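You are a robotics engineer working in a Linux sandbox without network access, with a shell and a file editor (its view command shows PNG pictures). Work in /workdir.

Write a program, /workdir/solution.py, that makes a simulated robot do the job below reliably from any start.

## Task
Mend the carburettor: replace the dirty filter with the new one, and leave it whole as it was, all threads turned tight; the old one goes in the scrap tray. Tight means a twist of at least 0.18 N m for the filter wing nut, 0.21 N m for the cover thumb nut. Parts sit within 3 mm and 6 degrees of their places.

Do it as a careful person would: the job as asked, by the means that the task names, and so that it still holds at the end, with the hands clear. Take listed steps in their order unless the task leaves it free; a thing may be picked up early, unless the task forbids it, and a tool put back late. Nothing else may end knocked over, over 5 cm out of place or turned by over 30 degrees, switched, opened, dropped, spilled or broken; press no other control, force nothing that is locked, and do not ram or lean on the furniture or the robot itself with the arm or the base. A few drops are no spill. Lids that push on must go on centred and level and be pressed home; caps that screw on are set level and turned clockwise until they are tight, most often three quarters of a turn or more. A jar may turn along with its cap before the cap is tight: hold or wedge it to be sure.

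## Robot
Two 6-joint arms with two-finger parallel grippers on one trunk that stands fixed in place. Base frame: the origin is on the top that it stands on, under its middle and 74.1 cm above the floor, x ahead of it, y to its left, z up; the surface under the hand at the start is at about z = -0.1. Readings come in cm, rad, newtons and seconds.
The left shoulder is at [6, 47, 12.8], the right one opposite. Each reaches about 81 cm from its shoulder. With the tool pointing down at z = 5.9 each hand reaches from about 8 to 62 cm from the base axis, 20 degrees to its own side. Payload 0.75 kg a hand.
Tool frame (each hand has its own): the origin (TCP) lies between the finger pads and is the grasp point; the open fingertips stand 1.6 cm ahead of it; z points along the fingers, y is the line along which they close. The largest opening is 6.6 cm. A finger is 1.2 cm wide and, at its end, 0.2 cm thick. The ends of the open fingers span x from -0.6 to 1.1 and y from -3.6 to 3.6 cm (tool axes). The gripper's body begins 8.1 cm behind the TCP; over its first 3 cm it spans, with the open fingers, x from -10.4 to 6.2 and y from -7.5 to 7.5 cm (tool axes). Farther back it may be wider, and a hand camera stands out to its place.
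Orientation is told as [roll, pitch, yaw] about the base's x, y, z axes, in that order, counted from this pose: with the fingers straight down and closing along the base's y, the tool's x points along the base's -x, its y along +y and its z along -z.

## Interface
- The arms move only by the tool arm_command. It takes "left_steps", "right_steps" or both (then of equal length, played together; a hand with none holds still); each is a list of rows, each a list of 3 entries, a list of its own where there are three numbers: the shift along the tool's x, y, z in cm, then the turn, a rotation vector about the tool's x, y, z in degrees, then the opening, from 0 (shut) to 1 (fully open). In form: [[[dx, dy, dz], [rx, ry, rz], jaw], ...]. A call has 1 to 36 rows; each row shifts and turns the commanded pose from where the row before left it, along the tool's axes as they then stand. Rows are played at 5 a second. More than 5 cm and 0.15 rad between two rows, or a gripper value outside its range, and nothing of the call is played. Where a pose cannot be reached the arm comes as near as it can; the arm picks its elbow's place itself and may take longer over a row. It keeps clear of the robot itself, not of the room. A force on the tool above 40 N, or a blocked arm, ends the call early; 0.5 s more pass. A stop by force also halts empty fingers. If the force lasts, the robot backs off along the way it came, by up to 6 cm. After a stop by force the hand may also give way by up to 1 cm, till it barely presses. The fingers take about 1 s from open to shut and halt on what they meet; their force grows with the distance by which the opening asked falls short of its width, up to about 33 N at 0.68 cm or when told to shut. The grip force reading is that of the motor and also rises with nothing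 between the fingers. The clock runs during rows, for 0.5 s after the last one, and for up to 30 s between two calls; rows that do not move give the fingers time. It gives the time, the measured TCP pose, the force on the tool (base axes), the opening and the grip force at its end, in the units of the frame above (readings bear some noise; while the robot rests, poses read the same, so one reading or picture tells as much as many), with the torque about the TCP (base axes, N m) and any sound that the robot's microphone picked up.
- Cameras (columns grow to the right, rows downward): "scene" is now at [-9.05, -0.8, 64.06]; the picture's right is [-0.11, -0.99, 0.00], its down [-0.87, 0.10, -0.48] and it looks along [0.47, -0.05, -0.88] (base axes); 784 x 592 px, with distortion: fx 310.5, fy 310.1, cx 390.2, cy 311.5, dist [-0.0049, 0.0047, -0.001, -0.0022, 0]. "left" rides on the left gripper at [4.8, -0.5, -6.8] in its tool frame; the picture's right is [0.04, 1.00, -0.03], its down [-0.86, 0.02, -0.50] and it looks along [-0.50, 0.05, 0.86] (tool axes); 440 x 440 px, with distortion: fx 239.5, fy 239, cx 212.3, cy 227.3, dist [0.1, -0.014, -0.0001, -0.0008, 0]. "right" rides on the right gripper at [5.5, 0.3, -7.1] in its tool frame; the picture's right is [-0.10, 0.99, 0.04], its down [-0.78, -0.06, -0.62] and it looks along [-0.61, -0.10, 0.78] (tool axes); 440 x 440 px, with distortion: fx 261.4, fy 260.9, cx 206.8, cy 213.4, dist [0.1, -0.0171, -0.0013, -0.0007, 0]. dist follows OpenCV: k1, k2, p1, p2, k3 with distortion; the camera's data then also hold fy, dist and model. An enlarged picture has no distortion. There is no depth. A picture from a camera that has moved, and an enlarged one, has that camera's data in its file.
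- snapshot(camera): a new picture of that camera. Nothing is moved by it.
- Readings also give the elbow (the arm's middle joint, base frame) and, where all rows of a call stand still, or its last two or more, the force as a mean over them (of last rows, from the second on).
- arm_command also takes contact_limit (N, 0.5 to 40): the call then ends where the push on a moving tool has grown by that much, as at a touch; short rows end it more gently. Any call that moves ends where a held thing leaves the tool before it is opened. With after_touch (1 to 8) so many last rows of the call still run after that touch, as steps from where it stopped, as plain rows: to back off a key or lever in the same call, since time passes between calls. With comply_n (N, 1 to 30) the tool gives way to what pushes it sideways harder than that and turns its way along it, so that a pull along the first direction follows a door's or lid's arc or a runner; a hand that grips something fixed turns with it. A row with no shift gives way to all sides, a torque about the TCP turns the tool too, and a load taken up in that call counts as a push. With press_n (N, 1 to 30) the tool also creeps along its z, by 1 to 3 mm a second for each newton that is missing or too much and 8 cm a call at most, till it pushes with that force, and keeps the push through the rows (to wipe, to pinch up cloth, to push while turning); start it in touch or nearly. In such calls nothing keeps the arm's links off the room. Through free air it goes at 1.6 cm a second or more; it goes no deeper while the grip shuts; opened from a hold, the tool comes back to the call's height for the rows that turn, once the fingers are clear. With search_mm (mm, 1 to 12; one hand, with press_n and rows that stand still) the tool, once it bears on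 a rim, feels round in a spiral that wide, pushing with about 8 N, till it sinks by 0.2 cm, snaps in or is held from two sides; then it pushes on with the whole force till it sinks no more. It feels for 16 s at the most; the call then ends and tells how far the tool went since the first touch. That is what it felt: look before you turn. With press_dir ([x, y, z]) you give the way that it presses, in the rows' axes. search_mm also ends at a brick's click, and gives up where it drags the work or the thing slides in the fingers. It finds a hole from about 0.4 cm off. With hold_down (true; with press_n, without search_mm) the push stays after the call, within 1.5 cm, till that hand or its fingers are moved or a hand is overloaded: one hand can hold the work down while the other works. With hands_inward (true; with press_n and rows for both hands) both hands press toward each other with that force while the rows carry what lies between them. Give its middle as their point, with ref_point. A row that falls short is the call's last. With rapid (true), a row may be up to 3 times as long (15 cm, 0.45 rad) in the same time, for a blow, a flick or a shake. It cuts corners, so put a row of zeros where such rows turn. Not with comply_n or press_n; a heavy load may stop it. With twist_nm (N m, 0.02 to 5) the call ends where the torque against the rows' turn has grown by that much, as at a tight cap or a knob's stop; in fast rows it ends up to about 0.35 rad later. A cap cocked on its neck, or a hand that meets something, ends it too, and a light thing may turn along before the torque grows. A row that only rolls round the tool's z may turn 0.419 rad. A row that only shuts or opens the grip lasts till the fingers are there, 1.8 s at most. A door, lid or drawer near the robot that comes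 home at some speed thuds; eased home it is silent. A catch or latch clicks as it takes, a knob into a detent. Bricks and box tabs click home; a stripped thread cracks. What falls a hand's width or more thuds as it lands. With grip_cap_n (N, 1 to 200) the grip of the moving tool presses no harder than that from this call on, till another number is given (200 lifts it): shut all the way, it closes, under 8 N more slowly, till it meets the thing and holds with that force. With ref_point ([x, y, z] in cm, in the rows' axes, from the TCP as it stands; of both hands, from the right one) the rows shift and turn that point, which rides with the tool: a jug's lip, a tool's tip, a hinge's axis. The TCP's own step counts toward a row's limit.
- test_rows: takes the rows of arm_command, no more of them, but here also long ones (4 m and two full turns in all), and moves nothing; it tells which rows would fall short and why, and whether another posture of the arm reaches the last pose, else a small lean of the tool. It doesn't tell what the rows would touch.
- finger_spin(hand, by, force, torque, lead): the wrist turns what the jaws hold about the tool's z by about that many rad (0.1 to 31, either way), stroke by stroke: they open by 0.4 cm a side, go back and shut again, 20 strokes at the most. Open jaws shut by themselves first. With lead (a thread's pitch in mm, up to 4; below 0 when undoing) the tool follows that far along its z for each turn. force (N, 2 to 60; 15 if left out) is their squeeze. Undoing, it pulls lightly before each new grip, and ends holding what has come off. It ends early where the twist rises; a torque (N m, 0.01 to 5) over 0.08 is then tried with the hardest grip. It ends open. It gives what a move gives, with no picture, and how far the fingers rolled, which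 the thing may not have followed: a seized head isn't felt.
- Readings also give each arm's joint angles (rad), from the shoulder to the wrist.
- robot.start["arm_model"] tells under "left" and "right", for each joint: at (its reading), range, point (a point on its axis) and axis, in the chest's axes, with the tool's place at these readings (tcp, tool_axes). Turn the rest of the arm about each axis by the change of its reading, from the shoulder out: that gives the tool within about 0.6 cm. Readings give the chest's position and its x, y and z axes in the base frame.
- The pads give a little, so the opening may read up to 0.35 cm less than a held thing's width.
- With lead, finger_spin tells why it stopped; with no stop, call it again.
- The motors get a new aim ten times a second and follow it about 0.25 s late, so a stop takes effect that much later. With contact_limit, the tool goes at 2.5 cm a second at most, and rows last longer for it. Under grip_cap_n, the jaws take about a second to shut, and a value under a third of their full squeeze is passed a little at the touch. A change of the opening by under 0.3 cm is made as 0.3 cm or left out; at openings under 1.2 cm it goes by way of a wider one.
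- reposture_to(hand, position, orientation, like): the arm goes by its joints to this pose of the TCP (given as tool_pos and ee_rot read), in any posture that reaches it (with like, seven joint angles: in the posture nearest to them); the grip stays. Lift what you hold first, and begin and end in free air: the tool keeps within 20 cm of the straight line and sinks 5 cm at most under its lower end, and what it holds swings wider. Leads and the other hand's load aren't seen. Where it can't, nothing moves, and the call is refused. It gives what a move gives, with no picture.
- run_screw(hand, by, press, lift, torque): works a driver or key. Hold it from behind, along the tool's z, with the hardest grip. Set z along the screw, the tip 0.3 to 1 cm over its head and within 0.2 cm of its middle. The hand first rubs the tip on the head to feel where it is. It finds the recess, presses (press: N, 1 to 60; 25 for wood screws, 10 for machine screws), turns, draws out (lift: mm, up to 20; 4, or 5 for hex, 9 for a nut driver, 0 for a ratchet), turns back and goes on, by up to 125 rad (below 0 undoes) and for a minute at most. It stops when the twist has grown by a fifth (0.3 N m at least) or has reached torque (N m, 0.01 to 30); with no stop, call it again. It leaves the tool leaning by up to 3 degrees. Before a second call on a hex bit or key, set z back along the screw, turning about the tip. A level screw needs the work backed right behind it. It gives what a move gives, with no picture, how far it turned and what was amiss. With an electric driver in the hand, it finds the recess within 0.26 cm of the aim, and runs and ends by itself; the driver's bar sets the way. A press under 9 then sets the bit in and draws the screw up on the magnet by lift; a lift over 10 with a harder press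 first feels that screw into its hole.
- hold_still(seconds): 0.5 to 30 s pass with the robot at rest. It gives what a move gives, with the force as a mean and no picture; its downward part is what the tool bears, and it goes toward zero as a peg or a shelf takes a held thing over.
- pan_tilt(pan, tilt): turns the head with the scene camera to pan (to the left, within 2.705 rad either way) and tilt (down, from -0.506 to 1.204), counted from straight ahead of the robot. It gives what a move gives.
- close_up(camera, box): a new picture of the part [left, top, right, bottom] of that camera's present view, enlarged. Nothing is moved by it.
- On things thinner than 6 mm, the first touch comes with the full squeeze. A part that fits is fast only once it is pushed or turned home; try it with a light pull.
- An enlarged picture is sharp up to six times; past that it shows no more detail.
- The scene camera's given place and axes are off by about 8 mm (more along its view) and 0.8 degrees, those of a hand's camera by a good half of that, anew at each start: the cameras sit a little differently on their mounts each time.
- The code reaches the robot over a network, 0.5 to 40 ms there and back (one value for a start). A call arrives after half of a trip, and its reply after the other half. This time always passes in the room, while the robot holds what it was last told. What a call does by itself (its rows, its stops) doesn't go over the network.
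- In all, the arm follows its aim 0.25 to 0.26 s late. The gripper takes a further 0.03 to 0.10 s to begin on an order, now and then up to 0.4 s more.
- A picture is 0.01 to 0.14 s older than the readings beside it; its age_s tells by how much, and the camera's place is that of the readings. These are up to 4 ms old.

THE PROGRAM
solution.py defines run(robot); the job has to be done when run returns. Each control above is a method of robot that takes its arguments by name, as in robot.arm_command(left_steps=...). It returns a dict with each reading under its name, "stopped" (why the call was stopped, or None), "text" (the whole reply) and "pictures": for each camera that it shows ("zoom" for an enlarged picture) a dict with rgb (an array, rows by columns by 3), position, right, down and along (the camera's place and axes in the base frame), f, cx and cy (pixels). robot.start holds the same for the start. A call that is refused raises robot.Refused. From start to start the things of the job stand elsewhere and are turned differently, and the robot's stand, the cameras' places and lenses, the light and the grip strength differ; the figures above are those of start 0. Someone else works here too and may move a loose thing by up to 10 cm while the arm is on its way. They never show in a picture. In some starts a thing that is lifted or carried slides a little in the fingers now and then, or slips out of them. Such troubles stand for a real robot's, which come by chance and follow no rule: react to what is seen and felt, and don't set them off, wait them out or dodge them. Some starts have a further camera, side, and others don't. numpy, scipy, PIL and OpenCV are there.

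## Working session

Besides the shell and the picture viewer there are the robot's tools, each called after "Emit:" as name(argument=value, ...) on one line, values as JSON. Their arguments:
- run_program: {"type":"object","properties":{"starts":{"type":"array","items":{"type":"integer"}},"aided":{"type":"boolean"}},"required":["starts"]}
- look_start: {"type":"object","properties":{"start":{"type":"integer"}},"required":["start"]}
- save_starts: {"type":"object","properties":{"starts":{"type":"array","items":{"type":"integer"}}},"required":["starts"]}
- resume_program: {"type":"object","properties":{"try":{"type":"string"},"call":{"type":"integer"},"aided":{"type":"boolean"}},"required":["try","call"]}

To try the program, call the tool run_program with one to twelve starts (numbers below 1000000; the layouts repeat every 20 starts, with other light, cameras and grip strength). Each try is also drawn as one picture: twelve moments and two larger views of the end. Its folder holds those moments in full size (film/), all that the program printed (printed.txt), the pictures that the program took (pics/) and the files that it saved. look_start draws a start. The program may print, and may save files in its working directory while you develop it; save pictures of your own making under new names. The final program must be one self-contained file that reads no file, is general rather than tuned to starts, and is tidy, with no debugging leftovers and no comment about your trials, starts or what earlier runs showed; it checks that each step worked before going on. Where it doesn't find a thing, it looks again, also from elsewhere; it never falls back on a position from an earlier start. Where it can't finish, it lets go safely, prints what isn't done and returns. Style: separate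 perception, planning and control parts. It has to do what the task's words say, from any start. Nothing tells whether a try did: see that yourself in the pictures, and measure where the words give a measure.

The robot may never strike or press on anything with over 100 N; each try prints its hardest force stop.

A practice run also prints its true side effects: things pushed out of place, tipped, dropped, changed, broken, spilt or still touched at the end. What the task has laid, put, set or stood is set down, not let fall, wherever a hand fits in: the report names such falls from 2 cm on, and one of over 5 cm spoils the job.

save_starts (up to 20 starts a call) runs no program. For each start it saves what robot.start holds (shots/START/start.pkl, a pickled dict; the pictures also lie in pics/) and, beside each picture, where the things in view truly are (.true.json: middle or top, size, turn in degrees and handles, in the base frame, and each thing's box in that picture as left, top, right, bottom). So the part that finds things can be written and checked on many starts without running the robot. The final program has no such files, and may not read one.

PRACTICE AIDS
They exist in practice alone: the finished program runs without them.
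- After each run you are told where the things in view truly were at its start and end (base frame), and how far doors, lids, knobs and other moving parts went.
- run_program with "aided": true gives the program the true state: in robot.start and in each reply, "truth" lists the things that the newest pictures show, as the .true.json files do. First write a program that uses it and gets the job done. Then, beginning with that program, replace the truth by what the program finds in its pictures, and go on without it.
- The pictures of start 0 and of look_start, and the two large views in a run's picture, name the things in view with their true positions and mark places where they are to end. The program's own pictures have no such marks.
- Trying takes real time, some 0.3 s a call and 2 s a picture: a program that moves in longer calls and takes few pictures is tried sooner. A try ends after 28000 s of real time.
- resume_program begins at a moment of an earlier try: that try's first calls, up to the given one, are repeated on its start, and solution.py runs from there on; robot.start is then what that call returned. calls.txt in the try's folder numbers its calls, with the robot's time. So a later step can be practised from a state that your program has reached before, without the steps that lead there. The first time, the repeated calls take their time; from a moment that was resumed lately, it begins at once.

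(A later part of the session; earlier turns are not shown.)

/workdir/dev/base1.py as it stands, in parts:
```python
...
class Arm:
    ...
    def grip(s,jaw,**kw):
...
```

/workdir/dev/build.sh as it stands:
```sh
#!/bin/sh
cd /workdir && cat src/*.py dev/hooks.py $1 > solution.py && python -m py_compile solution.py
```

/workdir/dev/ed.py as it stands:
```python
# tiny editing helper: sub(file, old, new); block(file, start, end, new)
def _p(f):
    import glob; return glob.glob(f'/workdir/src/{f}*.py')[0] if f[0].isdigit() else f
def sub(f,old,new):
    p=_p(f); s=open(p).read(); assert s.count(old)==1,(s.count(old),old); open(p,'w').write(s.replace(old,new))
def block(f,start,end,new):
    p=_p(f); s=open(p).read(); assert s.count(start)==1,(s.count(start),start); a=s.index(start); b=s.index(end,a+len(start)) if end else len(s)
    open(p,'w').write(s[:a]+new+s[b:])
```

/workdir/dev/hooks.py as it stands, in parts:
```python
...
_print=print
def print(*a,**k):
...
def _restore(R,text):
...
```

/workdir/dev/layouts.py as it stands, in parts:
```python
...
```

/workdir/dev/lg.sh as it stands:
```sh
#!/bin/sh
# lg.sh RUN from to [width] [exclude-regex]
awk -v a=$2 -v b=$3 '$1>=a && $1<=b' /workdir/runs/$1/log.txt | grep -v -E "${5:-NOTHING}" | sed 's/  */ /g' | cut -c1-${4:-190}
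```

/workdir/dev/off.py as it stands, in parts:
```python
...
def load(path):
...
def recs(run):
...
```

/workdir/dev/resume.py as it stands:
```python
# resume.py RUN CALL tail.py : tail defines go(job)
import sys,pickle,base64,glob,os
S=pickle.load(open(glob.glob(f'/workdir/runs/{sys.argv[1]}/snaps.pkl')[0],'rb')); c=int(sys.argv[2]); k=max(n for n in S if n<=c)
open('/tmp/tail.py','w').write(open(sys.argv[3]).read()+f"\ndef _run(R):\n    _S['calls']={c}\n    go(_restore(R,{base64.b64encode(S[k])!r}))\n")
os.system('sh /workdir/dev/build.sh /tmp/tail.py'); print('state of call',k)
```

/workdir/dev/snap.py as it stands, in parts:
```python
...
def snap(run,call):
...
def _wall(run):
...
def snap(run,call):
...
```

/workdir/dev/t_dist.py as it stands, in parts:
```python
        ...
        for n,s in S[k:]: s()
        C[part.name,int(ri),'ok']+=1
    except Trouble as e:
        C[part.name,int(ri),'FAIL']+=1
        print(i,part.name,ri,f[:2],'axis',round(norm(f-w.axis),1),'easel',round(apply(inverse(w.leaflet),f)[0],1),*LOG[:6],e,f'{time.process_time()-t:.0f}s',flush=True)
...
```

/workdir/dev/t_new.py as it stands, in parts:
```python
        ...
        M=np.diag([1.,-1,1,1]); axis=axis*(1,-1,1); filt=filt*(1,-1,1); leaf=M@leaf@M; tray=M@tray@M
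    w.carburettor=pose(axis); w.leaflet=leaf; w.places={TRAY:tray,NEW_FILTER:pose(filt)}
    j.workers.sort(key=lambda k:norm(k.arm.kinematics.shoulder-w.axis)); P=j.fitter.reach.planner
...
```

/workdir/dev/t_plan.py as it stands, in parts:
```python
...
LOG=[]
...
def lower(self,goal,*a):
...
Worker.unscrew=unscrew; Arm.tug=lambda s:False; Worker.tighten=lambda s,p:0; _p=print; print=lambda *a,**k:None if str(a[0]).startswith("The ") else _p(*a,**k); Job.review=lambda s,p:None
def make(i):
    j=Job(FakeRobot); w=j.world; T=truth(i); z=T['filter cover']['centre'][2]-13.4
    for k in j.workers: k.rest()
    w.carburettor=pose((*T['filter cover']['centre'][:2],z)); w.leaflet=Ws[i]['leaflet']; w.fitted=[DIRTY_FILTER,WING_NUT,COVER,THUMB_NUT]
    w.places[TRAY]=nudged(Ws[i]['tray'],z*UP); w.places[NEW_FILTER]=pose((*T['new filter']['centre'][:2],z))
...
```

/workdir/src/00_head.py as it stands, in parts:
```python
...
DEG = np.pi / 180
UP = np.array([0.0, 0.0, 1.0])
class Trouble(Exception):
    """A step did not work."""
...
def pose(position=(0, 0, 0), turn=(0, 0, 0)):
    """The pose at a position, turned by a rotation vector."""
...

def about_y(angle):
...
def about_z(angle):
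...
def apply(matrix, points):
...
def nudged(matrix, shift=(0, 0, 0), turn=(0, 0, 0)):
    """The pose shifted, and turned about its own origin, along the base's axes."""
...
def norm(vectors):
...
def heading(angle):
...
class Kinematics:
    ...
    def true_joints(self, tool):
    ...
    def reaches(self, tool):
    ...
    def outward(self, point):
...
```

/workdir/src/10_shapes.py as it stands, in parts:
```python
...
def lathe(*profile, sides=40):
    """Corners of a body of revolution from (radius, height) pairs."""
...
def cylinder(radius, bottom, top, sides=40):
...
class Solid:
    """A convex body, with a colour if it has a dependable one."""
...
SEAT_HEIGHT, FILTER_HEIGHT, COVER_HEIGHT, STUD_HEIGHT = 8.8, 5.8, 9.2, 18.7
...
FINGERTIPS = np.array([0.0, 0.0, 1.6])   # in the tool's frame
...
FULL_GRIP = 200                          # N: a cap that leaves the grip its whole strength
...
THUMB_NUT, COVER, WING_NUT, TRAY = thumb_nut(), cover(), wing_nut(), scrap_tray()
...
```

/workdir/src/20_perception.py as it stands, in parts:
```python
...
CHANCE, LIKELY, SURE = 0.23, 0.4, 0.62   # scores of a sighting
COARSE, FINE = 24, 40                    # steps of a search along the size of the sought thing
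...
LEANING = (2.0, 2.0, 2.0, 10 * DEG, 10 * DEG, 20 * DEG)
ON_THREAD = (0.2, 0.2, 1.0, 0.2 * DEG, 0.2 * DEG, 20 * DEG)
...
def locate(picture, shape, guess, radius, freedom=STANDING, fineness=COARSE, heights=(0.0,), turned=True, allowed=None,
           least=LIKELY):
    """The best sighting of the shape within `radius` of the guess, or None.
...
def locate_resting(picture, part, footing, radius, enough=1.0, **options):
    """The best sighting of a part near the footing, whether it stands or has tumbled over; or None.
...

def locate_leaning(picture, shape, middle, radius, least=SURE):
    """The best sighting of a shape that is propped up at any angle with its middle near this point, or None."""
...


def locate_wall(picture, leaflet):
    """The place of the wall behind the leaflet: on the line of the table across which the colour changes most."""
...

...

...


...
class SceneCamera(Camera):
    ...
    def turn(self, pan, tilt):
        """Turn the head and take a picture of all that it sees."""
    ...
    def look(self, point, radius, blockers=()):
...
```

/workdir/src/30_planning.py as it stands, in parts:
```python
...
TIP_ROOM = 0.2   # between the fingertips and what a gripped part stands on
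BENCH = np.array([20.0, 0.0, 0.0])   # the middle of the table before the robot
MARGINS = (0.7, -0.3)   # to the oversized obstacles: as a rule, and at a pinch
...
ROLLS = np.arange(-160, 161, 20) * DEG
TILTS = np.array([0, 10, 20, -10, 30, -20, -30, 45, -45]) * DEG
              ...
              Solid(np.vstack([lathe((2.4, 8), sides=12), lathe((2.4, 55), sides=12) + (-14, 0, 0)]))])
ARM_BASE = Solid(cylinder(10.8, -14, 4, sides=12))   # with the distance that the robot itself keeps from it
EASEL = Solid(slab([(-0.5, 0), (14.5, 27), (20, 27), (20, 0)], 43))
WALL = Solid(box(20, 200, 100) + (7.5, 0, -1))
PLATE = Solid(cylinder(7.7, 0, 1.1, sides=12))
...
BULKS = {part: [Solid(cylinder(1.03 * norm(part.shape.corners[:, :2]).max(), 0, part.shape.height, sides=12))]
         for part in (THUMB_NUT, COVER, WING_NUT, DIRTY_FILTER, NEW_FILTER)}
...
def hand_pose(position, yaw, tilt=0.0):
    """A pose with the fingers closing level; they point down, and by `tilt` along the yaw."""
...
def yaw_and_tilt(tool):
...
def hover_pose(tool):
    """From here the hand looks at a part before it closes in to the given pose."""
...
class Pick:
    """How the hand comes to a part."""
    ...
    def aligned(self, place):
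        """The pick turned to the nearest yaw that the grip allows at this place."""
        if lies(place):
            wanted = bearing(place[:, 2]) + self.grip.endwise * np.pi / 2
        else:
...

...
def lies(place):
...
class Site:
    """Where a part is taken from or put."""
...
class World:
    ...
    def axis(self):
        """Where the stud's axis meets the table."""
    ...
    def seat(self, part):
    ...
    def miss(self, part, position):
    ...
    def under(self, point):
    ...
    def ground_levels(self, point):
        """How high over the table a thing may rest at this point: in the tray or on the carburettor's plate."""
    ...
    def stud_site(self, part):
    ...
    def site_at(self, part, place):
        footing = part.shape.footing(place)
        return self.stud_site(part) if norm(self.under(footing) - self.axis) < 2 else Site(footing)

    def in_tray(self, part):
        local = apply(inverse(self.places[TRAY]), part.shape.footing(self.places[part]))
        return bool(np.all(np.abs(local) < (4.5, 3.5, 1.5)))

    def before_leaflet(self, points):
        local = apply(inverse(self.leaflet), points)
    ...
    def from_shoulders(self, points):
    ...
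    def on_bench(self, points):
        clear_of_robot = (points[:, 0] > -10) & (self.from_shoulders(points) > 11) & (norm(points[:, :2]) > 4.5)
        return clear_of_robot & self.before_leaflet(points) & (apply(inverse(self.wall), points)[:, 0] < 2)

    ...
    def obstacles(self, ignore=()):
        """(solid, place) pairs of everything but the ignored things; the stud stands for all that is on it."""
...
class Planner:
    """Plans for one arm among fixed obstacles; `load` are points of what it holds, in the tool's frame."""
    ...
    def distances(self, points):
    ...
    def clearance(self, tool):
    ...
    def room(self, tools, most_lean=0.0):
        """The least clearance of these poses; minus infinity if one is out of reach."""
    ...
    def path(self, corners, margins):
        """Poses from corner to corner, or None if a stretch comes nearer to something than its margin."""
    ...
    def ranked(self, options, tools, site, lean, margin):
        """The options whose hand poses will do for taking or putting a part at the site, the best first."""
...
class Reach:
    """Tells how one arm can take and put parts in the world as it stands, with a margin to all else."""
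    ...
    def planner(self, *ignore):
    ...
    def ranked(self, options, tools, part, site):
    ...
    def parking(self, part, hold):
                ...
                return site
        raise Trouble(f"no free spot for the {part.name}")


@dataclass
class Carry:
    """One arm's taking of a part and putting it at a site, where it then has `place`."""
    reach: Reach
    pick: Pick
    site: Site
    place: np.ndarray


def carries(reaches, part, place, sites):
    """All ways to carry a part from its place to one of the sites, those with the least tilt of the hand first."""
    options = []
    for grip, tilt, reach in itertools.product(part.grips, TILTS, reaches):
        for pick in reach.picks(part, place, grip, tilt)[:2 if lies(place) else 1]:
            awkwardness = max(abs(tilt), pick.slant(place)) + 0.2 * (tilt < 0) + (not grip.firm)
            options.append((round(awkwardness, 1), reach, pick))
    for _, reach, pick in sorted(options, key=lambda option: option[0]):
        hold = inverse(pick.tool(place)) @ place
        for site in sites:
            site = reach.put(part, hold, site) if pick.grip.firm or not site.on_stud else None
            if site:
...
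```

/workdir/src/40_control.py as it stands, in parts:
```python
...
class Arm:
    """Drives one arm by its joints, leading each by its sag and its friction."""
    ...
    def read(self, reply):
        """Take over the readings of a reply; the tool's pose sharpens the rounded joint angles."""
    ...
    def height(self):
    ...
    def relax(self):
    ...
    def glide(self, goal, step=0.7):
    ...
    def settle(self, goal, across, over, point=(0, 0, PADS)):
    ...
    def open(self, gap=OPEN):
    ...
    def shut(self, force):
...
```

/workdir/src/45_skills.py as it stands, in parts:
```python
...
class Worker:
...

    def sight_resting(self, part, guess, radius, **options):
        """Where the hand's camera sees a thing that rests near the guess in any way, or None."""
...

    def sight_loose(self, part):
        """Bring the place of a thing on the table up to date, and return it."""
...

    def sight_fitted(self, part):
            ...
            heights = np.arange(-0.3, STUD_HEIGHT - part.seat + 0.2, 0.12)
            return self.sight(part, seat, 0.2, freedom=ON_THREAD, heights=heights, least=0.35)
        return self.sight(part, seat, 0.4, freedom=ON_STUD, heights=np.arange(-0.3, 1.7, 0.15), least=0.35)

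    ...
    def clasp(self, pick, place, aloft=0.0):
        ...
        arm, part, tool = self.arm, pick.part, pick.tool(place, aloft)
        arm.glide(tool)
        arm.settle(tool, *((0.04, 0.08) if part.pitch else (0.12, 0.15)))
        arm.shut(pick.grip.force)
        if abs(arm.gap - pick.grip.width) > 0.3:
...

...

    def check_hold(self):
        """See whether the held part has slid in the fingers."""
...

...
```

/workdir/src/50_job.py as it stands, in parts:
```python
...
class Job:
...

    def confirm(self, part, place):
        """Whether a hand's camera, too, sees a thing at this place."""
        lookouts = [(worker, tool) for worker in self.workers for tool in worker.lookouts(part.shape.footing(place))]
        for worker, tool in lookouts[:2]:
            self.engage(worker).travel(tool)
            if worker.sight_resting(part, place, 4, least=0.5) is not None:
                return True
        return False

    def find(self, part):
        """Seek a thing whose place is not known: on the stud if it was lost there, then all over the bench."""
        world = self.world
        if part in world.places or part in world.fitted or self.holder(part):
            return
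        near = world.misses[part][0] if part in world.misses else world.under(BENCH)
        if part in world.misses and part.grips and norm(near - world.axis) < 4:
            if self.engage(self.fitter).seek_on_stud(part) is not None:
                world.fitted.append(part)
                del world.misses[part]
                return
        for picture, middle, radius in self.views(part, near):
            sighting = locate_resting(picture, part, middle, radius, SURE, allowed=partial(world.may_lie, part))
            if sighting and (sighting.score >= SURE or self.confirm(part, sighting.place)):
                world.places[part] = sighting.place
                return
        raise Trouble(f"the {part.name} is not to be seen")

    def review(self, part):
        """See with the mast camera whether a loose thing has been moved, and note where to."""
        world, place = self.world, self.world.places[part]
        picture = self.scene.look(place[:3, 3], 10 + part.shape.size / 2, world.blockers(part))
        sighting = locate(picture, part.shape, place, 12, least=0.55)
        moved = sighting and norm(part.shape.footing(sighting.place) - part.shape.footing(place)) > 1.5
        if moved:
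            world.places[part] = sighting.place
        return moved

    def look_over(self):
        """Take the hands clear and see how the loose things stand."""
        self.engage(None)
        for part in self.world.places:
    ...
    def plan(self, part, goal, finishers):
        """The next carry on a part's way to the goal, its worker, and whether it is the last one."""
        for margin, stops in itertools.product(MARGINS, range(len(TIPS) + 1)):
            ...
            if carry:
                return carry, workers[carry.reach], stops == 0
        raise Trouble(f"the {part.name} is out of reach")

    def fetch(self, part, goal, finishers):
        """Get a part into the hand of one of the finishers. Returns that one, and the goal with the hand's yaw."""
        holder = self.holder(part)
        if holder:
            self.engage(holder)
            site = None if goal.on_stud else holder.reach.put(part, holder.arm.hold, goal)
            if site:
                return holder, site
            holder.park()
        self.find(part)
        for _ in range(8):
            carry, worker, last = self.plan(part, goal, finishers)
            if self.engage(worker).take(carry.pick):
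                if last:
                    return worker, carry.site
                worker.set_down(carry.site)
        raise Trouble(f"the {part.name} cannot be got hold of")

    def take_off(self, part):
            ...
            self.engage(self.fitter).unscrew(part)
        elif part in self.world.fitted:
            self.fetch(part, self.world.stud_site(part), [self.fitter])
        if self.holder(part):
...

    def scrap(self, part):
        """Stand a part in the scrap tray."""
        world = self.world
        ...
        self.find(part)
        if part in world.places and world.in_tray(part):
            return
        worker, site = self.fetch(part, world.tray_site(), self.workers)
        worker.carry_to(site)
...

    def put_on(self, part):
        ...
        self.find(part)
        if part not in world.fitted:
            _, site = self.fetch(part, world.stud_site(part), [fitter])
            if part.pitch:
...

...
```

```bash
cd /workdir && cat > /tmp/e.py <<'E'
exec(open('dev/ed.py').read())
block('20','def locate_leaning','def locate_wall','''def locate_leaning(picture, shape, middle, radius, **options):
    """The best sighting of a shape that is propped up at any angle with its middle near this point, or None."""
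    turns = itertools.product(np.arange(10, 180, 20) * DEG, np.arange(0, shape.period or 1, 90 * DEG))
    guesses = [pose(middle) @ about_y(tip) @ about_z(roll) @ pose(-shape.middle) for tip, roll in turns]
    heights = np.linspace(-0.3, 0.3, 5) * shape.size
    sightings = [locate(picture, shape, guess, radius, LEANING, heights=heights, **options) for guess in guesses]
    return max(filter(None, sightings), key=lambda sighting: sighting.score, default=None)


''')
sub('30','''ARM_BASE = Solid(cylinder(10.8, -14, 4, sides=12))   # with the distance that the robot itself keeps from it
''','''ARM_BASE = Solid(lathe((7.5, -14), (10.8, -7), (10.8, 4), sides=12))   # with the distance that the robot keeps from it
''')
sub('30','''        if lies(place):
            wanted''','''        if lies(place) or self.grip.yaw is None and norm(place[:2, 2]) > 8 * DEG:
            wanted''')
sub('30','''        footing = part.shape.footing(place)
        return self.stud_site(part) if norm(self.under(footing) - self.axis) < 2 else Site(footing)
''','''        footing = part.shape.footing(place)
        on_stud = norm(self.under(footing) - self.axis) < 4 and footing[2] > self.axis[2] + SEAT_HEIGHT / 2
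        return self.stud_site(part) if on_stud else Site(footing)

    def on_stud(self, part):
        """Whether a part is fitted or hangs askew on the carburettor."""
        return part in self.fitted or part in self.places and self.site_at(part, self.places[part]).on_stud
''')
sub('30','''(self.from_shoulders(points) > 11)''','''(self.from_shoulders(points) > 9)''')
sub('30','''        raise Trouble(f"no free spot for the {part.name}")
''','''        raise Trouble(f"no free spot for the {part.name}")

    def shove(self, part):
        """The hand's poses before and after it pushes a part into the open with shut fingers, or None."""
        place, travels = self.world.places[part], np.arange(0.0, 9.0, 2.0)
        arriving, pushing = (Planner(self.kinematics, self.world.obstacles(ignore), 0.0) for ignore in ([], [part]))
        footing = part.shape.footing(place)
        corners = apply(place, BULKS[part][0].corners) - footing
        point = footing + 0.3 * corners[:, 2].max() * UP

        def gain(way):
            return np.diff(pushing.distances(point + np.outer(travels, way))).min()

        ways = sorted(map(heading, np.r_[ROLLS, np.pi]), key=gain, reverse=True)
        for way, tilt in itertools.product([way for way in ways if gain(way) > -0.3], TILTS):
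            behind = point + way * ((corners @ way).min() - 1 - 0.15 * part.shape.size)
            tools = [hand_pose(behind, yaw, tilt) @ pose(-FINGERTIPS) for yaw in self.kinematics.outward(point) + ROLLS]
            for tool in arriving.ranked(tools, tools, Site(footing), 0.0, self.margin):
                stroke = [nudged(tool, travel * way) for travel in travels]
                if pushing.room(stroke) > self.margin:
                    return stroke[0], stroke[-1]
        return None
''')
block('45','    def sight_resting','    def sight_loose','''    def sight_resting(self, part, guess, radius, least=LIKELY):
        """Where the hand's camera sees a thing that rests or leans near the guess in any way, or None."""
        picture, middle = self.look(part, guess, radius), apply(guess, part.shape.middle)
        footing, allowed = self.world.under(middle), self.world.on_bench
        sighting = locate_resting(picture, part, footing, radius, fineness=FINE,
                                  heights=self.world.ground_levels(footing), allowed=allowed, least=least)
        score = sighting.score if sighting else 0.0
        if part.grips and score < SURE:
            better = max(score + 0.12, least + 0.15)
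            sighting = locate_leaning(picture, part.shape, middle, 2, allowed=allowed, least=better) or sighting
        return sighting and sighting.place

''')
sub('45','''freedom=ON_THREAD, heights=heights, least=0.35)''','''freedom=ON_THREAD, heights=heights)''')
sub('45','''heights=np.arange(-0.3, 1.7, 0.15), least=0.35)''','''heights=np.arange(-0.3, 1.7, 0.15))''')
sub('45','''        arm.glide(tool)
        arm.settle(tool, *((0.04, 0.08) if part.pitch else (0.12, 0.15)))
''','''        if part.pitch and (pick.tilt or not pick.grip.firm):   # the fingertips may come to rest on the table
            arm.settle(nudged(tool, UP), 0.12, 0.15)
            if arm.lower(tool, 0.1):
                arm.relax()
        else:
            arm.glide(tool)
            arm.settle(tool, *((0.04, 0.08) if part.pitch else (0.12, 0.15)))
''')
sub('45','''    def check_hold(self):''','''    def shove(self, part, start, end):
        """Push a part across the table with shut fingers, from one pose of the hand to another."""
        arm = self.arm
        arm.shut(FULL_GRIP)
        self.travel(nudged(start, 3 * UP))
        if arm.lower(start, 0.0):
            arm.glide(nudged(arm.tool, TIP_ROOM * UP))
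        self.world.miss(part, end[:3, 3])
        arm.glide(nudged(arm.tool, end[:3, 3] - start[:3, 3]), 0.3)
        arm.glide(nudged(arm.tool, part.shape.size * UP))
        self.rest()
        arm.open()

    def check_hold(self):''')
block('50','    def confirm(self','    def review(','''    def confirm(self, part, place):
        """Where a hand's camera sees a thing that seems to be at this place, or None."""
        lookouts = [(worker, tool) for worker in self.workers for tool in worker.lookouts(part.shape.footing(place))]
        for worker, tool in lookouts[:2]:
            self.engage(worker).travel(tool)
            seen = worker.sight_resting(part, place, 4, least=0.5)
            if seen is not None:
                return seen
        return None

    def find_on_stud(self, part):
        """See with the hand's camera whether a lost part sits on the stud."""
        found = self.engage(self.fitter).seek_on_stud(part) is not None
        if found:
            self.world.fitted.append(part)
            del self.world.misses[part]
        return found

    def find_askew(self, part):
        """See with the mast camera whether a lost part has come to rest on top of the carburettor."""
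        world = self.world
        middle = world.axis + (part.seat if part.pitch else STUD_HEIGHT - 3.7) * UP
        self.engage(None)
        sighting = locate_leaning(self.scene.look(middle, 3 + part.shape.size), part.shape, middle, 3.5,
                                  allowed=partial(world.may_lie, part), least=SURE)
        found = sighting and (part.pitch or norm(sighting.place[:3, 3] - world.seat(part)[:3, 3]) > 1.2)
        if found:
            world.places[part] = sighting.place
        return found

    def find(self, part):
        """Seek a thing whose place is not known: where it was lost, on the carburettor, then all over the bench."""
        world = self.world
        if part in world.places or part in world.fitted or self.holder(part):
            return
        near = world.misses[part][0] if part in world.misses else world.under(BENCH)
        searches = []
        if part in world.misses and part.grips and norm(near - world.axis) < 12:
            searches = [self.find_on_stud, self.find_askew] if part.pitch else [self.find_askew, self.find_on_stud]
        for picture, middle, radius in self.views(part, near):
            sighting = locate_resting(picture, part, middle, radius, SURE, allowed=partial(world.may_lie, part))
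            sure = sighting and sighting.score >= SURE
            while searches and not sure:
                if searches.pop(0)(part):
                    return
            place = sighting and (sighting.place if sure else self.confirm(part, sighting.place))
            if place is not None:
                world.places[part] = place
                return
        raise Trouble(f"the {part.name} is not to be seen")

''')
sub('50','''        """The next carry on a part's way to the goal, its worker, and whether it is the last one."""''','''        """The next carry on a part's way to the goal, its worker, and whether it is the last one; or None."""''')
sub('50','''                return carry, workers[carry.reach], stops == 0
        raise Trouble(f"the {part.name} is out of reach")
''','''                return carry, workers[carry.reach], stops == 0
        return None

    def shove(self, part):
        """Push a part that no hand can grip where it lies into the open."""
        for margin, worker in itertools.product(MARGINS, () if self.world.on_stud(part) else self.workers):
            stroke = Reach(worker.arm.kinematics, self.world, margin).shove(part)
            if stroke:
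                self.engage(None)
                return self.engage(worker).shove(part, *stroke)
        raise Trouble(f"the {part.name} is out of reach")
''')
sub('50','''        self.find(part)
        for _ in range(8):
            carry, worker, last = self.plan(part, goal, finishers)
            if self.engage''','''        for _ in range(8):
            self.find(part)
            plan = self.plan(part, goal, finishers)
            if plan is None:
                self.shove(part)
                continue
            carry, worker, last = plan
            if self.engage''')
sub('50','''        elif part in self.world.fitted:
            self.fetch''','''        elif self.world.on_stud(part):
            self.fetch''')
sub('50','''        """Stand a part in the scrap tray."""''','''        """Stand a part in the scrap tray. One that has fallen in is stood properly if that works at once."""''')
sub('50','''world.in_tray(part):
            return
''','''world.in_tray(part) and not world.misses.pop(part, None):
            return
''')
sub('50','''        if part not in world.fitted:
            _, site''','''        if not (part.pitch and part in world.fitted):
            _, site''')
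E
python /tmp/e.py; python dev/lint.py; python - <<'E'
exec(open('/workdir/dev/snap.py').read())
Ws=pickle.load(open('/workdir/dev/worlds.pkl','rb'))
for run in sorted(glob.glob('/workdir/runs/04[67]*'))[:20]:
    Ws[int(run[-3:])%20]['wall']=_wall(os.path.basename(run))
pickle.dump(Ws,open('/workdir/dev/worlds.pkl','wb'))
E
sed -i "s/w.leaflet=Ws\[i\]\['leaflet'\];/w.leaflet=Ws[i]['leaflet']; w.wall=Ws[i]['wall'];/" dev/t_plan.py
sed -i "s/w.leaflet=leaf;/w.leaflet=leaf; w.wall=nudged(b.wall,(leaf[0,3]-b.leaflet[0,3],0,0));/" dev/t_new.py
python dev/t_plan.py; nproc
```

```text
nodoc wing_nut; nodoc run; 1970 lines
0 l:thu0 (-320) l:cov0 l:win0 (-260) r:dir30 l:new0 l:win0 l:cov0 l:thu0 1s
1 l:thu0 (-320) l:cov0 l:win0 (-260) l:dir20 l:new0 l:win0 l:cov0 l:thu0 2s
2 l:thu0 (-320) l:cov0 l:win0 (-244) l:dir20 l:new0 l:win0 l:cov0 l:thu0 1s
3 l:thu0 (-320) l:cov0 l:win0 (-263) l:dir20 l:new0 l:win0 l:cov0 l:thu0 1s
4 l:thu0 (-320) l:cov0 l:win0 (-264) l:dir30 l:new0 l:win0 l:cov0 l:thu0 1s
5 l:thu0 (-320) l:cov0 l:win0 (-258) l:dir30 l:new10 l:win0 l:cov0 l:thu0 1s
6 l:thu0 (-320) l:cov0 l:win0 (-253) l:dir30 l:new10 l:win0 l:cov0 l:thu0 1s
7 l:thu0 (-320) l:cov0 l:win0 (-261) l:dir30 l:new0 l:win0 l:cov0 l:thu0 1s
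8 r:thu0 (-320) r:cov10 r:win0 (-200) r:dir10 r:new10 r:win0 r:cov10 r:thu0 1s
9 l:thu0 (-320) l:cov0 l:win0 (-255) l:dir30 l:new10 l:win0 l:cov0 l:thu0 1s
10 l:thu0 (-320) l:cov0 l:win0 (-248) l:dir0 l:new0 l:win0 l:cov0 l:thu0 1s
11 l:thu0 (-320) l:cov0 l:win0 (-261) l:dir30 l:new0 l:win0 l:cov0 l:thu0 1s
12 l:thu0 (-320) l:cov0 l:win0 (-235) r:dir10 l:new0 l:win0 l:cov0 l:thu0 1s
13 l:thu0 (-320) l:cov0 l:win0 (-250) r:dir20 l:new0 l:win0 l:cov0 l:thu0 1s
14 l:thu0 (-320) l:cov0 l:win0 (-248) l:dir20 l:new0 l:win0 l:cov0 l:thu0 1s
15 l:thu0 (-320) l:cov0 l:win0 (-264) l:dir30 l:new10 l:win0 l:cov0 l:thu0 1s
16 l:thu0 (-320) l:cov0 l:win0 (-260) l:dir30 l:new0 l:win0 l:cov0 l:thu0 1s
17 l:thu0 (-320) l:cov0 l:win0 (-246) r:dir10 r:new10 l:new10 l:win0 l:cov0 l:thu0 2s
18 l:thu0 (-320) l:cov0 l:win0 (-265) l:dir30 l:new0 l:win0 l:cov0 l:thu0 1s
19 l:thu0 (-320) l:cov0 l:win0 (-253) r:dir30 l:new0 l:win0 l:cov0 l:thu0 1s
2
```

```bash
cd /workdir && python - <<'E'
s=open('dev/t_plan.py').read()
s=s.replace("def make(i):","""def _shut(self,f): self.gap=0.
Arm.shut=_shut; _shove=Worker.shove
def shove(s,p,a,b):
    m=s.world.places[p]; _shove(s,p,a,b); s.world.misses.pop(p); s.world.places[p]=nudged(m,(b-a)[:3,3]*.8); LOG.append(f'{s.arm.name[0]}:SHOVE{yaw_and_tilt(a)[1]/DEG:.0f}')
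Worker.shove=shove
def make(i):""")
open('dev/t_plan.py','w').write(s)
s=open('dev/t_dist.py').read()
s=s.replace("C[part.name,int(ri),'ok']+=1","C[part.name[:3],'shoved' if any('SHOVE' in l for l in LOG) else 'ok']+=1").replace("C[part.name,int(ri),'FAIL']","C[part.name[:3],'FAIL']")
open('dev/t_dist.py','w').write(s)
E
(timeout 500 python dev/t_dist.py drop 1 400 > /tmp/a.txt 2>&1 &) ; cat > /tmp/v.py <<'E'
exec(open('/workdir/dev/snap.py').read())
import collections
D=collections.defaultdict(list)
for run in sorted(glob.glob('/workdir/runs/04[679]*')):
    if not os.path.exists(run+'/recs.pkl'): continue
    B={}
    for r in pickle.load(open(run+'/recs.pkl','rb')):
        if r['arm'] and r['arm']['held']!=r['shape'] and r['shape']!='CARBURETTOR':
            k=(r['shape'],'stud' if r['guess'][2,3]>7 and norm(r['guess'][:2,3]-r['axis'][:2])<1 else 'table',r['zoom']); B[k]=max(B.get(k,0),r['score'] or 0)
    for k,v in B.items(): D[k[:2]].append(v)
for k,v in sorted(D.items()): print(k,len(v),np.sort(v)[:10],np.median(v).round(2))
for r,c,part in ((402,383,WING_NUT),(411,639,COVER)):
    j=snap(f'055_start{r}',c); w=j.world
    w.places[part]=[x for x in recs(f'055_start{r}') if x['S'] is part.shape and x['score']][-1]['place']
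    p=j.plan(part,w.stud_site(part),[j.fitter]); print(p and (p[0].pick.grip,p[0].pick.yaw/DEG,p[0].pick.tilt/DEG,p[1].arm.name))
    for k in j.workers:
        t=time.time(); s=k.reach.shove(part); print(s and (s[0][:3,3],s[1][:3,3],np.array(yaw_and_tilt(s[0]))/DEG),time.time()-t)
E
python /tmp/v.py; sleep 400; cat /tmp/a.txt
```

```text
('COVER', 'stud') 72 [0.71 0.73 0.79 0.81 0.81 0.83 0.83 0.84 0.84 0.85] 0.89
('COVER', 'table') 42 [0.   0.   0.82 0.83 0.84 0.85 0.85 0.85 0.85 0.86] 0.88
('DIRTY_FILTER', 'stud') 38 [0.65 0.68 0.7  0.7  0.71 0.71 0.73 0.73 0.73 0.73] 0.76
('DIRTY_FILTER', 'table') 34 [0.73 0.76 0.76 0.77 0.77 0.77 0.8  0.8  0.81 0.81] 0.83
('NEW_FILTER', 'stud') 34 [0.73 0.74 0.75 0.75 0.75 0.76 0.77 0.77 0.78 0.79] 0.8
('NEW_FILTER', 'table') 59 [0. 0. 0. 0. 0. 0. 0. 0. 0. 0.] 0.87
('THUMB_NUT', 'stud') 104 [0.71 0.72 0.73 0.73 0.73 0.74 0.74 0.74 0.74 0.74] 0.77
('THUMB_NUT', 'table') 35 [0.65 0.66 0.67 0.67 0.67 0.68 0.68 0.68 0.69 0.69] 0.72
('WING_NUT', 'stud') 102 [0.47 0.49 0.52 0.53 0.53 0.54 0.54 0.55 0.55 0.55] 0.65
('WING_NUT', 'table') 40 [0.   0.   0.   0.61 0.72 0.72 0.72 0.74 0.75 0.75] 0.8
None
(array([-2.42, 38.33,  1.38]), array([ 3.7 , 33.19,  1.38]), array([-154.44,  -45.  ])) 0.2707200050354004
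None 0.1692209243774414
None
(array([38.13, 10.57,  3.72]), array([36.74, 18.45,  3.72]), array([-183.71,   30.  ])) 0.1945967674255371
None 0.2347714900970459
[(('cov', 'ok'), 22), (('cov', 'shoved'), 1), (('new', 'ok'), 29), (('thu', 'ok'), 29), (('win', 'ok'), 21), (('win', 'shoved'), 1)]
```

```bash
cd /workdir && python - <<'E'
exec(open('dev/ed.py').read())
sub('45','''freedom=ON_THREAD, heights=heights)''','''freedom=ON_THREAD, heights=heights, least=0.37)''')
E
cat > /tmp/v.py <<'E'
exec(open('/workdir/dev/snap.py').read())
r,c,part=402,383,WING_NUT
j=snap(f'055_start{r}',c); w=j.world
m=w.places[part]=[x for x in recs(f'055_start{r}') if x['S'] is part.shape and x['score']][-1]['place']
R=j.fitter.reach; P=R.planner(part,PLATE)
for g in part.grips[:3]:
  for t in (-45,-30,-20,0):
    p=Pick(part,g,-100*DEG,t*DEG).aligned(m); T=p.tool(m)
    print(round(p.yaw/DEG),t,R.kinematics.true_joints(T),R.kinematics.reaches(T),R.kinematics.reaches(nudged(T,3*UP)),R.kinematics.reaches(hover_pose(T)),P.clearance(T).round(2))
print(j.fitter.arm.kinematics.offsets, [ (k,v['range']) for k,v in pickle.load(open('/workdir/shots/0/start.pkl','rb'))['arm_model'].items() if k=='left'])
E
python /tmp/v.py
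```

```text
-15 -45 [-0.99  0.17  2.55 -0.56  1.15 -0.26] True True True -5.13
-15 -30 [-1.19 -0.1   2.61 -0.51  1.04 -0.54] True True True -6.32
-15 -20 [-1.4  -0.26  2.64 -0.41  0.96 -0.83] True True True -6.92
-15 0 [-2.   -0.36  2.65 -0.02  0.87 -1.69] True True True -6.94
-150 -45 [-2.35  0.35  2.28  0.18  1.31  0.18] True True True 0.46
-150 -30 [-2.3   0.11  2.4   0.16  1.15  0.25] True True True -1.02
-150 -20 [-2.24 -0.04  2.48  0.13  1.05  0.33] True True True -2.2
-150 0 [-2.   -0.36  2.65 -0.02  0.87  0.67] True True True -4.36
-83 -45 [-1.69  0.35  2.26 -0.2   1.32 -0.08] True True True 0.45
-83 -30 [-1.74  0.12  2.39 -0.18  1.16 -0.15] True True True -1.14
-83 -20 [-1.79 -0.04  2.47 -0.15  1.06 -0.21] True True True -2.57
-83 0 [-2.   -0.37  2.64 -0.02  0.89 -0.51] True True True -4.47
[ 0.   -0.01  0.01  0.02 -0.02 -0.04] [('left', [[-3.05433, 3.05433], [-1.81514, 1.22173], [0.0, 0.0], [0.03491, 3.10669], [-3.05433, 3.05433], [-1.8326, 2.19911], [-3.05433, 3.05433]])]
```

```bash
cd /workdir && cat > /tmp/t.py <<'E'
def _run(R):
    job=_S['job']=Job(R); k=job.workers[0]; a=k.arm; k.rest(); sh=a.kinematics.shoulder*(1,1,0)
    for b,tilt,z in ((-110,-45,2.5),(-110,-45,5.5),(-110,-30,2.5),(-50,-45,2.5),(0,-45,2.5)):
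        k.travel(hand_pose(sh+18*heading(b*DEG)+z*UP,b*DEG,tilt*DEG))
        d=(a.tool[:3,:3].T@(-0.5*heading(b*DEG))).round(3).tolist()
        t=R.test_rows(left_steps=[[d,[0,0,0],1.0]]*28)['text']
        _print(b,tilt,z,norm((a.tool[:3,3]-sh)[:2]).round(1),a.height.round(1),t[:260].replace('\n',' '))
    job.scene.turn(1.2,1.1); k.rest(); job.scene.look(sh+5*UP,18)
E
sh dev/build.sh /tmp/t.py
```

```text
(no output)
```

Emit:
run_program(starts=[0], aided=true)

```text
start 0: the program ran to its end; ended at 32 s after 17 calls; force stops 0; side effects: none; picture: runs/056_start0/film.png
truly, at the start (base frame, cm): new filter middle [17.5, 2.0, 2.8], turned 49.0 degrees; filter cover middle [30.7, 7.7, 13.3], turned -93.0 degrees; cover thumb nut middle [30.7, 7.7, 18.8], turned 178.0 degrees; scrap tray top [23.3, -22.6, 0.3], turned -91.0 degrees; leaflet middle [47.5, 7.2, 13.2], turned -96.0 degrees; scrap tray middle [23.3, -22.6, 1.5], turned -91.0 degrees
truly, at the end (base frame, cm): new filter middle [17.5, 2.0, 2.8], turned 49.0 degrees; filter cover middle [30.7, 7.7, 13.3], turned -93.0 degrees; cover thumb nut middle [30.7, 7.7, 18.8], turned 178.0 degrees; scrap tray top [23.3, -22.6, 0.3], turned -91.0 degrees; scrap tray middle [23.3, -22.6, 1.5], turned -91.0 degrees; leaflet middle [47.5, 7.2, 13.2], turned -96.0 degrees
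-110 -45 2.5 18.2 2.4 left hand would fall short: row 14, 15, 16, 17, 18, 19, 20, 21, 22, 23, 24, 25, 26, 27, 28 (row 14: the arm would meet the robot's body; short by 0.5 cm and 0.0 rad; no clear posture reaches the last pose from here)
-110 -45 5.5 18.2 5.4 left hand would fall short: row 12, 13, 14, 15, 16, 17, 18, 19, 20, 21, 22, 23, 24, 25, 26, 27, 28 (row 12: the arm would meet the robot's body; short by 0.5 cm and 0.0 rad; no clear posture reaches the last pose from here)
-110 -30 2.5 18.1 2.6 left hand would fall short: row 14, 15, 16, 17, 18, 19, 20, 21, 22, 23, 24, 25, 26, 27, 28 (row 14: the arm would meet the robot's body; short by 0.6 cm and 0.0 rad; no clear posture reaches the last pose from here)
-50 -45 2.5 18.1 2.4 left hand would fall short: row 14, 15, 16, 17, 18, 19, 20, 21, 22, 23, 24, 25, 26, 27, 28 (row 14: the arm would meet the robot's body; short by 0.5 cm and 0.0 rad; no clear posture reaches the last pose from here)
0 -45 2.5 18.3 2.5 left hand would fall short: row 14, 15, 16, 17, 18, 19, 20, 21, 22, 23, 24, 25, 26, 27, 28 (row 14: the arm would meet the robot's body; short by 0.4 cm and 0.0 rad; no clear posture reaches the last pose from here)
peak 6 cpu 0
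```

```bash
cd /workdir && python - <<'E'
exec(open('dev/ed.py').read())
sub('30','''ARM_BASE = Solid(lathe((7.5, -14), (10.8, -7), (10.8, 4), sides=12))   # with the distance that the robot keeps from it
''','''ARM_BASE = Solid(cylinder(10.8, -14, 4, sides=12))   # with the distance that the robot itself keeps from it
''')
s=open('dev/resume.py').read()
s=s.replace("import sys,pickle,base64,glob,os","import sys,pickle,base64,glob,os\nexec(open('/workdir/dev/snap.py').read()); W=_wall(sys.argv[1]).tolist()")
s=s.replace("""go(_restore(R,{base64.b64encode(S[k])!r}))\\n""","""job=_restore(R,{base64.b64encode(S[k])!r})\\n    if job.world.wall is None: job.world.wall=np.array({W})\\n    go(job)\\n""")
open('dev/resume.py','w').write(s)
E
cat > /tmp/v.py <<'E'
exec(open('/workdir/dev/snap.py').read())
for r,c,part in ((402,383,WING_NUT),):
    j=snap(f'055_start{r}',c); w=j.world
    w.places[part]=[x for x in recs(f'055_start{r}') if x['S'] is part.shape and x['score']][-1]['place']
    for m in MARGINS:
        t=time.time(); s=Reach(j.fitter.arm.kinematics,w,m).shove(part); print(s and (s[0][:3,3],s[1][:3,3],np.array(yaw_and_tilt(s[0]))/DEG),time.time()-t)
E
python /tmp/v.py; cat > /tmp/t.py <<'E'
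def go(job):
    Job.TRIES=4; job.upset=False; job.busy=None; _print(job.persist(partial(job.put_on,COVER))); job.persist(job.withdraw)
E
python dev/resume.py 055_start411 603 /tmp/t.py
```

```text
None 0.5615272521972656
(array([-2.2 , 38.01,  1.38]), array([ 3.93, 32.87,  1.38]), array([-134.44,  -45.  ])) 0.37688159942626953
state of call 600
```

Emit:
resume_program(try="055_start411", call=603, aided=true)

```text
start 411: the program ran to its end; ended at 1183 s after 131 calls; force stops 0; side effects: none; picture: runs/057_start411/film.png
truly, at the start (base frame, cm): new filter middle [18.1, 7.8, 2.8], turned 167.0 degrees; filter cover middle [29.2, 11.8, 13.3], turned -83.0 degrees; cover thumb nut middle [29.2, 11.8, 18.8], turned 98.0 degrees; scrap tray top [38.1, -11.5, 0.3], turned 63.0 degrees; leaflet middle [57.5, 19.6, 13.1], turned -82.0 degrees
truly, at the end (base frame, cm): new filter middle [29.3, 11.8, 11.6], turned 124.0 degrees; filter cover middle [29.3, 11.8, 13.3], turned 179.0 degrees; cover thumb nut middle [15.9, 27.7, 0.7], turned 48.0 degrees; dirty filter middle [37.2, -12.8, 3.2], turned -85.0 degrees; scrap tray top [38.2, -11.5, 0.3], turned 63.0 degrees; leaflet middle [57.5, 19.6, 13.1], turned -82.0 degrees
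True
peak 13 cpu 57 ['651:fingers missed cover', '654:left arm falls short']
```

```bash
cd /workdir && sh dev/lg.sh 057_start411 603 700 200 'none$|look_over|TRAY|THUMB|DIRTY'
```

```text
 603 0 put_on cover
 604 0 locate[0.5s] #604 COVER none <T new f [29.3, 11.8, 11.6] y124 t0> <T cover [35.6, 18.7, 4.1] y85 t90> <T wing [29.2, 11.8, 15.3] y119 t0> <T thumb [15.9, 27.7, 0.7] y48 t0> <T dirty [37.2, -12.
 604 0 locate[9.0s] #604 COVER 0.56 d [14.96 4.07 -0.04] [40.6 17.99 4.03] yaw 176 lean [-84.94 5.05]
 604 0 locate[8.7s] #604 COVER 0.40 d [13.17 9.01 -0.14] [40.4 22.94 7.82] yaw 9 lean [-42.89 -6.44] v
 604 0 find_askew cover
 605 0 find_on_stud cover
 607 969 locate[0.0s] #607 COVER none <T leafl [57.5, 19.6, 13.1] y-82 t0> <T scrap [38.2, -11.5, 1.5] y63 t0>
 611 974 confirm cover [40.6 17.99 4.03] yaw 176 lean [-84.94 5.05]
 613 977 locate[0.8s] #613 COVER 0.90 d [9.41 0.77 0.06] [40.84 19.16 4.13] yaw 179 lean [-86.32 3.68]
 613 977 fetch cover Site[30.03 12.38 8.58] y0 (left)
 613 977 shove cover
 614 986 shove cover [38.4 11.77 3.84] yaw -2 lean [-29.97 1.16] v [37.01 19.65 3.84] yaw -2 lean [-29.97 1.16] v
 615 988 . shut (1) | l [-0.99 36.18 30.97] y2 t -2.2 F [4.8 -0.3 4.2] M -0.09 gap 0.00
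 621 1010 . lower (4) False | l [6.94 2.89 1.75] y-181 t 32.2 F [-6.8 6.6 0.6] M -0.01 gap 0.00 <T cover [34.9, 21.7, 4.1] y106 t90>
 628 1035 locate[0.5s] #628 COVER none <T cover [30.5, 32.9, 4.2] y-67 t90>
 628 1035 locate[10.9s] #628 COVER 0.86 d [9.69 20.44 -0.06] [35.34 34.36 4.02] yaw -156 lean [-67.46 -22.53]
 628 1035 take Pick(cover w3.9 y23 t45)
 630 1052 locate[1.2s] #630 COVER 0.86 d [8.69 2.84 -0.03] [35.18 35.44 4.05] yaw -159 lean [-66.07 -23.93]
 630 1052 locate[0.0s] #630 COVER 0.40 d [-0.78 0.75 -0.01] [30.31 33.35 8.96] yaw -178 lean [0.05 0.89] v
 630 1052 take Pick(cover w3.9 y24 t45)
 632 1056 locate[1.2s] #632 COVER 0.85 d [8.77 1.87 -0.01] [35.15 35.44 4.07] yaw -158 lean [-66.03 -23.97]
 632 1056 locate[1.1s] #632 COVER 0.45 d [2.98 -3.55 0.07] [30.93 30.03 8.03] yaw -74 lean [-10.42 38.95] v
 632 1056 locate[0.0s] #632 COVER 0.43 d [-0.74 -0.51 0.05] [30.24 33.07 9.03] yaw 179 lean [0.92 0.55] v
 650 1074 . settle (16) | l [-5.01 21.56 4.25] y32 t 41.9 F [-2.4 3.2 -0.8] M -0.16 gap 6.59 <T cover [32.2, 34.5, 4.2] y-61 t90>
 651 1076 . shut (1) | l [-4.98 21.6 4.25] y32 t 41.9 F [-2.3 2.2 0.] M -0.09 gap 0.00
 651 1076 !! clasp Trouble the fingers missed the cover
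 651 1076 back_off
 654 1078 !! back_off Trouble the left arm falls short
 654 1078 back_off
 658 1083 . anchor (1) | l [-8.46 23.4 9.57] y34 t 40.8 F [-1.3 3.9 -0.7] M -0.11 gap 6.59
 663 1088 locate[1.5s] #663 COVER 0.88 d [1.68 0.91 -0.03] [36.83 36.35 4.03] yaw -152 lean [-61.42 -28.58]
 663 1088 put_on cover
 663 1088 fetch cover Site[30.03 12.38 8.58] y0 (left)
 663 1088 take Pick(cover w3.9 y29 t45)
 665 1098 locate[1.3s] #665 COVER 0.80 d [8.44 3.4 0.] [36.63 37.56 4.08] yaw -104 lean [-59.49 -30.51]
 665 1098 take Pick(cover w3.9 y31 t45)
 667 1101 locate[1.2s] #667 COVER 0.85 d [8.56 2.35 -0.01] [36.62 37.57 4.06] yaw -138 lean [-59.6 -30.4]
 667 1101 locate[0.0s] #667 COVER 0.40 d [-0.74 -0.18 -0.06] [31.92 35.04 8.92] yaw 175 lean [1.68 -0.62] v
 669 1107 . settle (0) | l [-1.05 20.75 4.16] y31 t 44.8 F [-0.1 -1.2 3.1] M 0.07 gap 6.59
 670 1108 . shut (1) | l [-1.02 20.83 4.08] y31 t 44.8 F [0.1 -0.3 2.3] M 0.05 gap 3.89 <T cover [32.2, 34.6, 4.1] y-61 t90>
 671 1110 set_down Site[27. 36. -0.22] y-28 <T cover [32.2, 34.6, 7.1] y-60 t90>
 673 1118 locate[0.1s] #673 COVER 0.86 d [-0.11 0.15 -0.04] [27.17 36.01 2.7] yaw 153 lean [0.06 0.55] HOLD [-6.28 -0.04 7.07] yaw -1 lean [44.67 0.5] v <T cover [26.9, 35.4, 7.4] y-152 t1>
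 682 1124 . lower (9) True | l [-3.1 23.61 8.77] y-28 t -44.6 F [1.8 -0.7 12.7] M 0.04 gap 3.89 foot [-2.96 23.56 -0.03] <T cover [26.7, 35.3, 4.5] y-152 t0>
 685 1128 take Pick(cover w3.9 y-28 t0) <T cover [26.7, 35.4, 4.5] y-152 t0>
 687 1132 locate[0.1s] #687 COVER 0.91 d [-0.06 -0.07 -0.02] [27. 35.89 -0.24] yaw 1 lean [0.59 0.04]
 687 1132 locate[0.6s] #687 COVER 0.42 d [0.55 -1.55 -0.01] [23.01 34.41 4.07] yaw -158 lean [72.84 17.15] v
 689 1137 . settle (0) | l [-2.92 23.52 8.55] y-28 t -0.4 F [0.6 1.2 2.5] M -0.07 gap 6.59
 690 1138 . shut (1) | l [-3.06 23.48 8.37] y-28 t -0.6 F [1.1 -1.1 2.2] M -0.02 gap 3.89 <T cover [26.7, 35.3, 4.5] y-153 t0>
 691 1140 fit Site[30.03 12.38 8.58] y-55 <T cover [26.7, 35.2, 7.6] y-153 t0>
 691 1140 slip_on Site[30.03 12.38 8.58] y-55 0.35
 693 1147 locate[0.1s] #693 COVER 0.89 d [-0.03 -0.09 -0.05] [29.98 12.35 19.37] yaw -29 lean [0.17 -0.19] HOLD [-0.16 -0.02 9.34] yaw 153 lean [0.11 0.2] v <T cover [29.1, 11.8, 24.1] y179 t0>
 696 1149 . settle (3) | l [-0.13 0.14 27.98] y-55 t -0.5 F [-1.3 1.2 -2.7] M -0.08 gap 3.89 foot [-0.06 0.09 19.54] <T cover [29.1, 11.9, 24.1] y179 t0>
```

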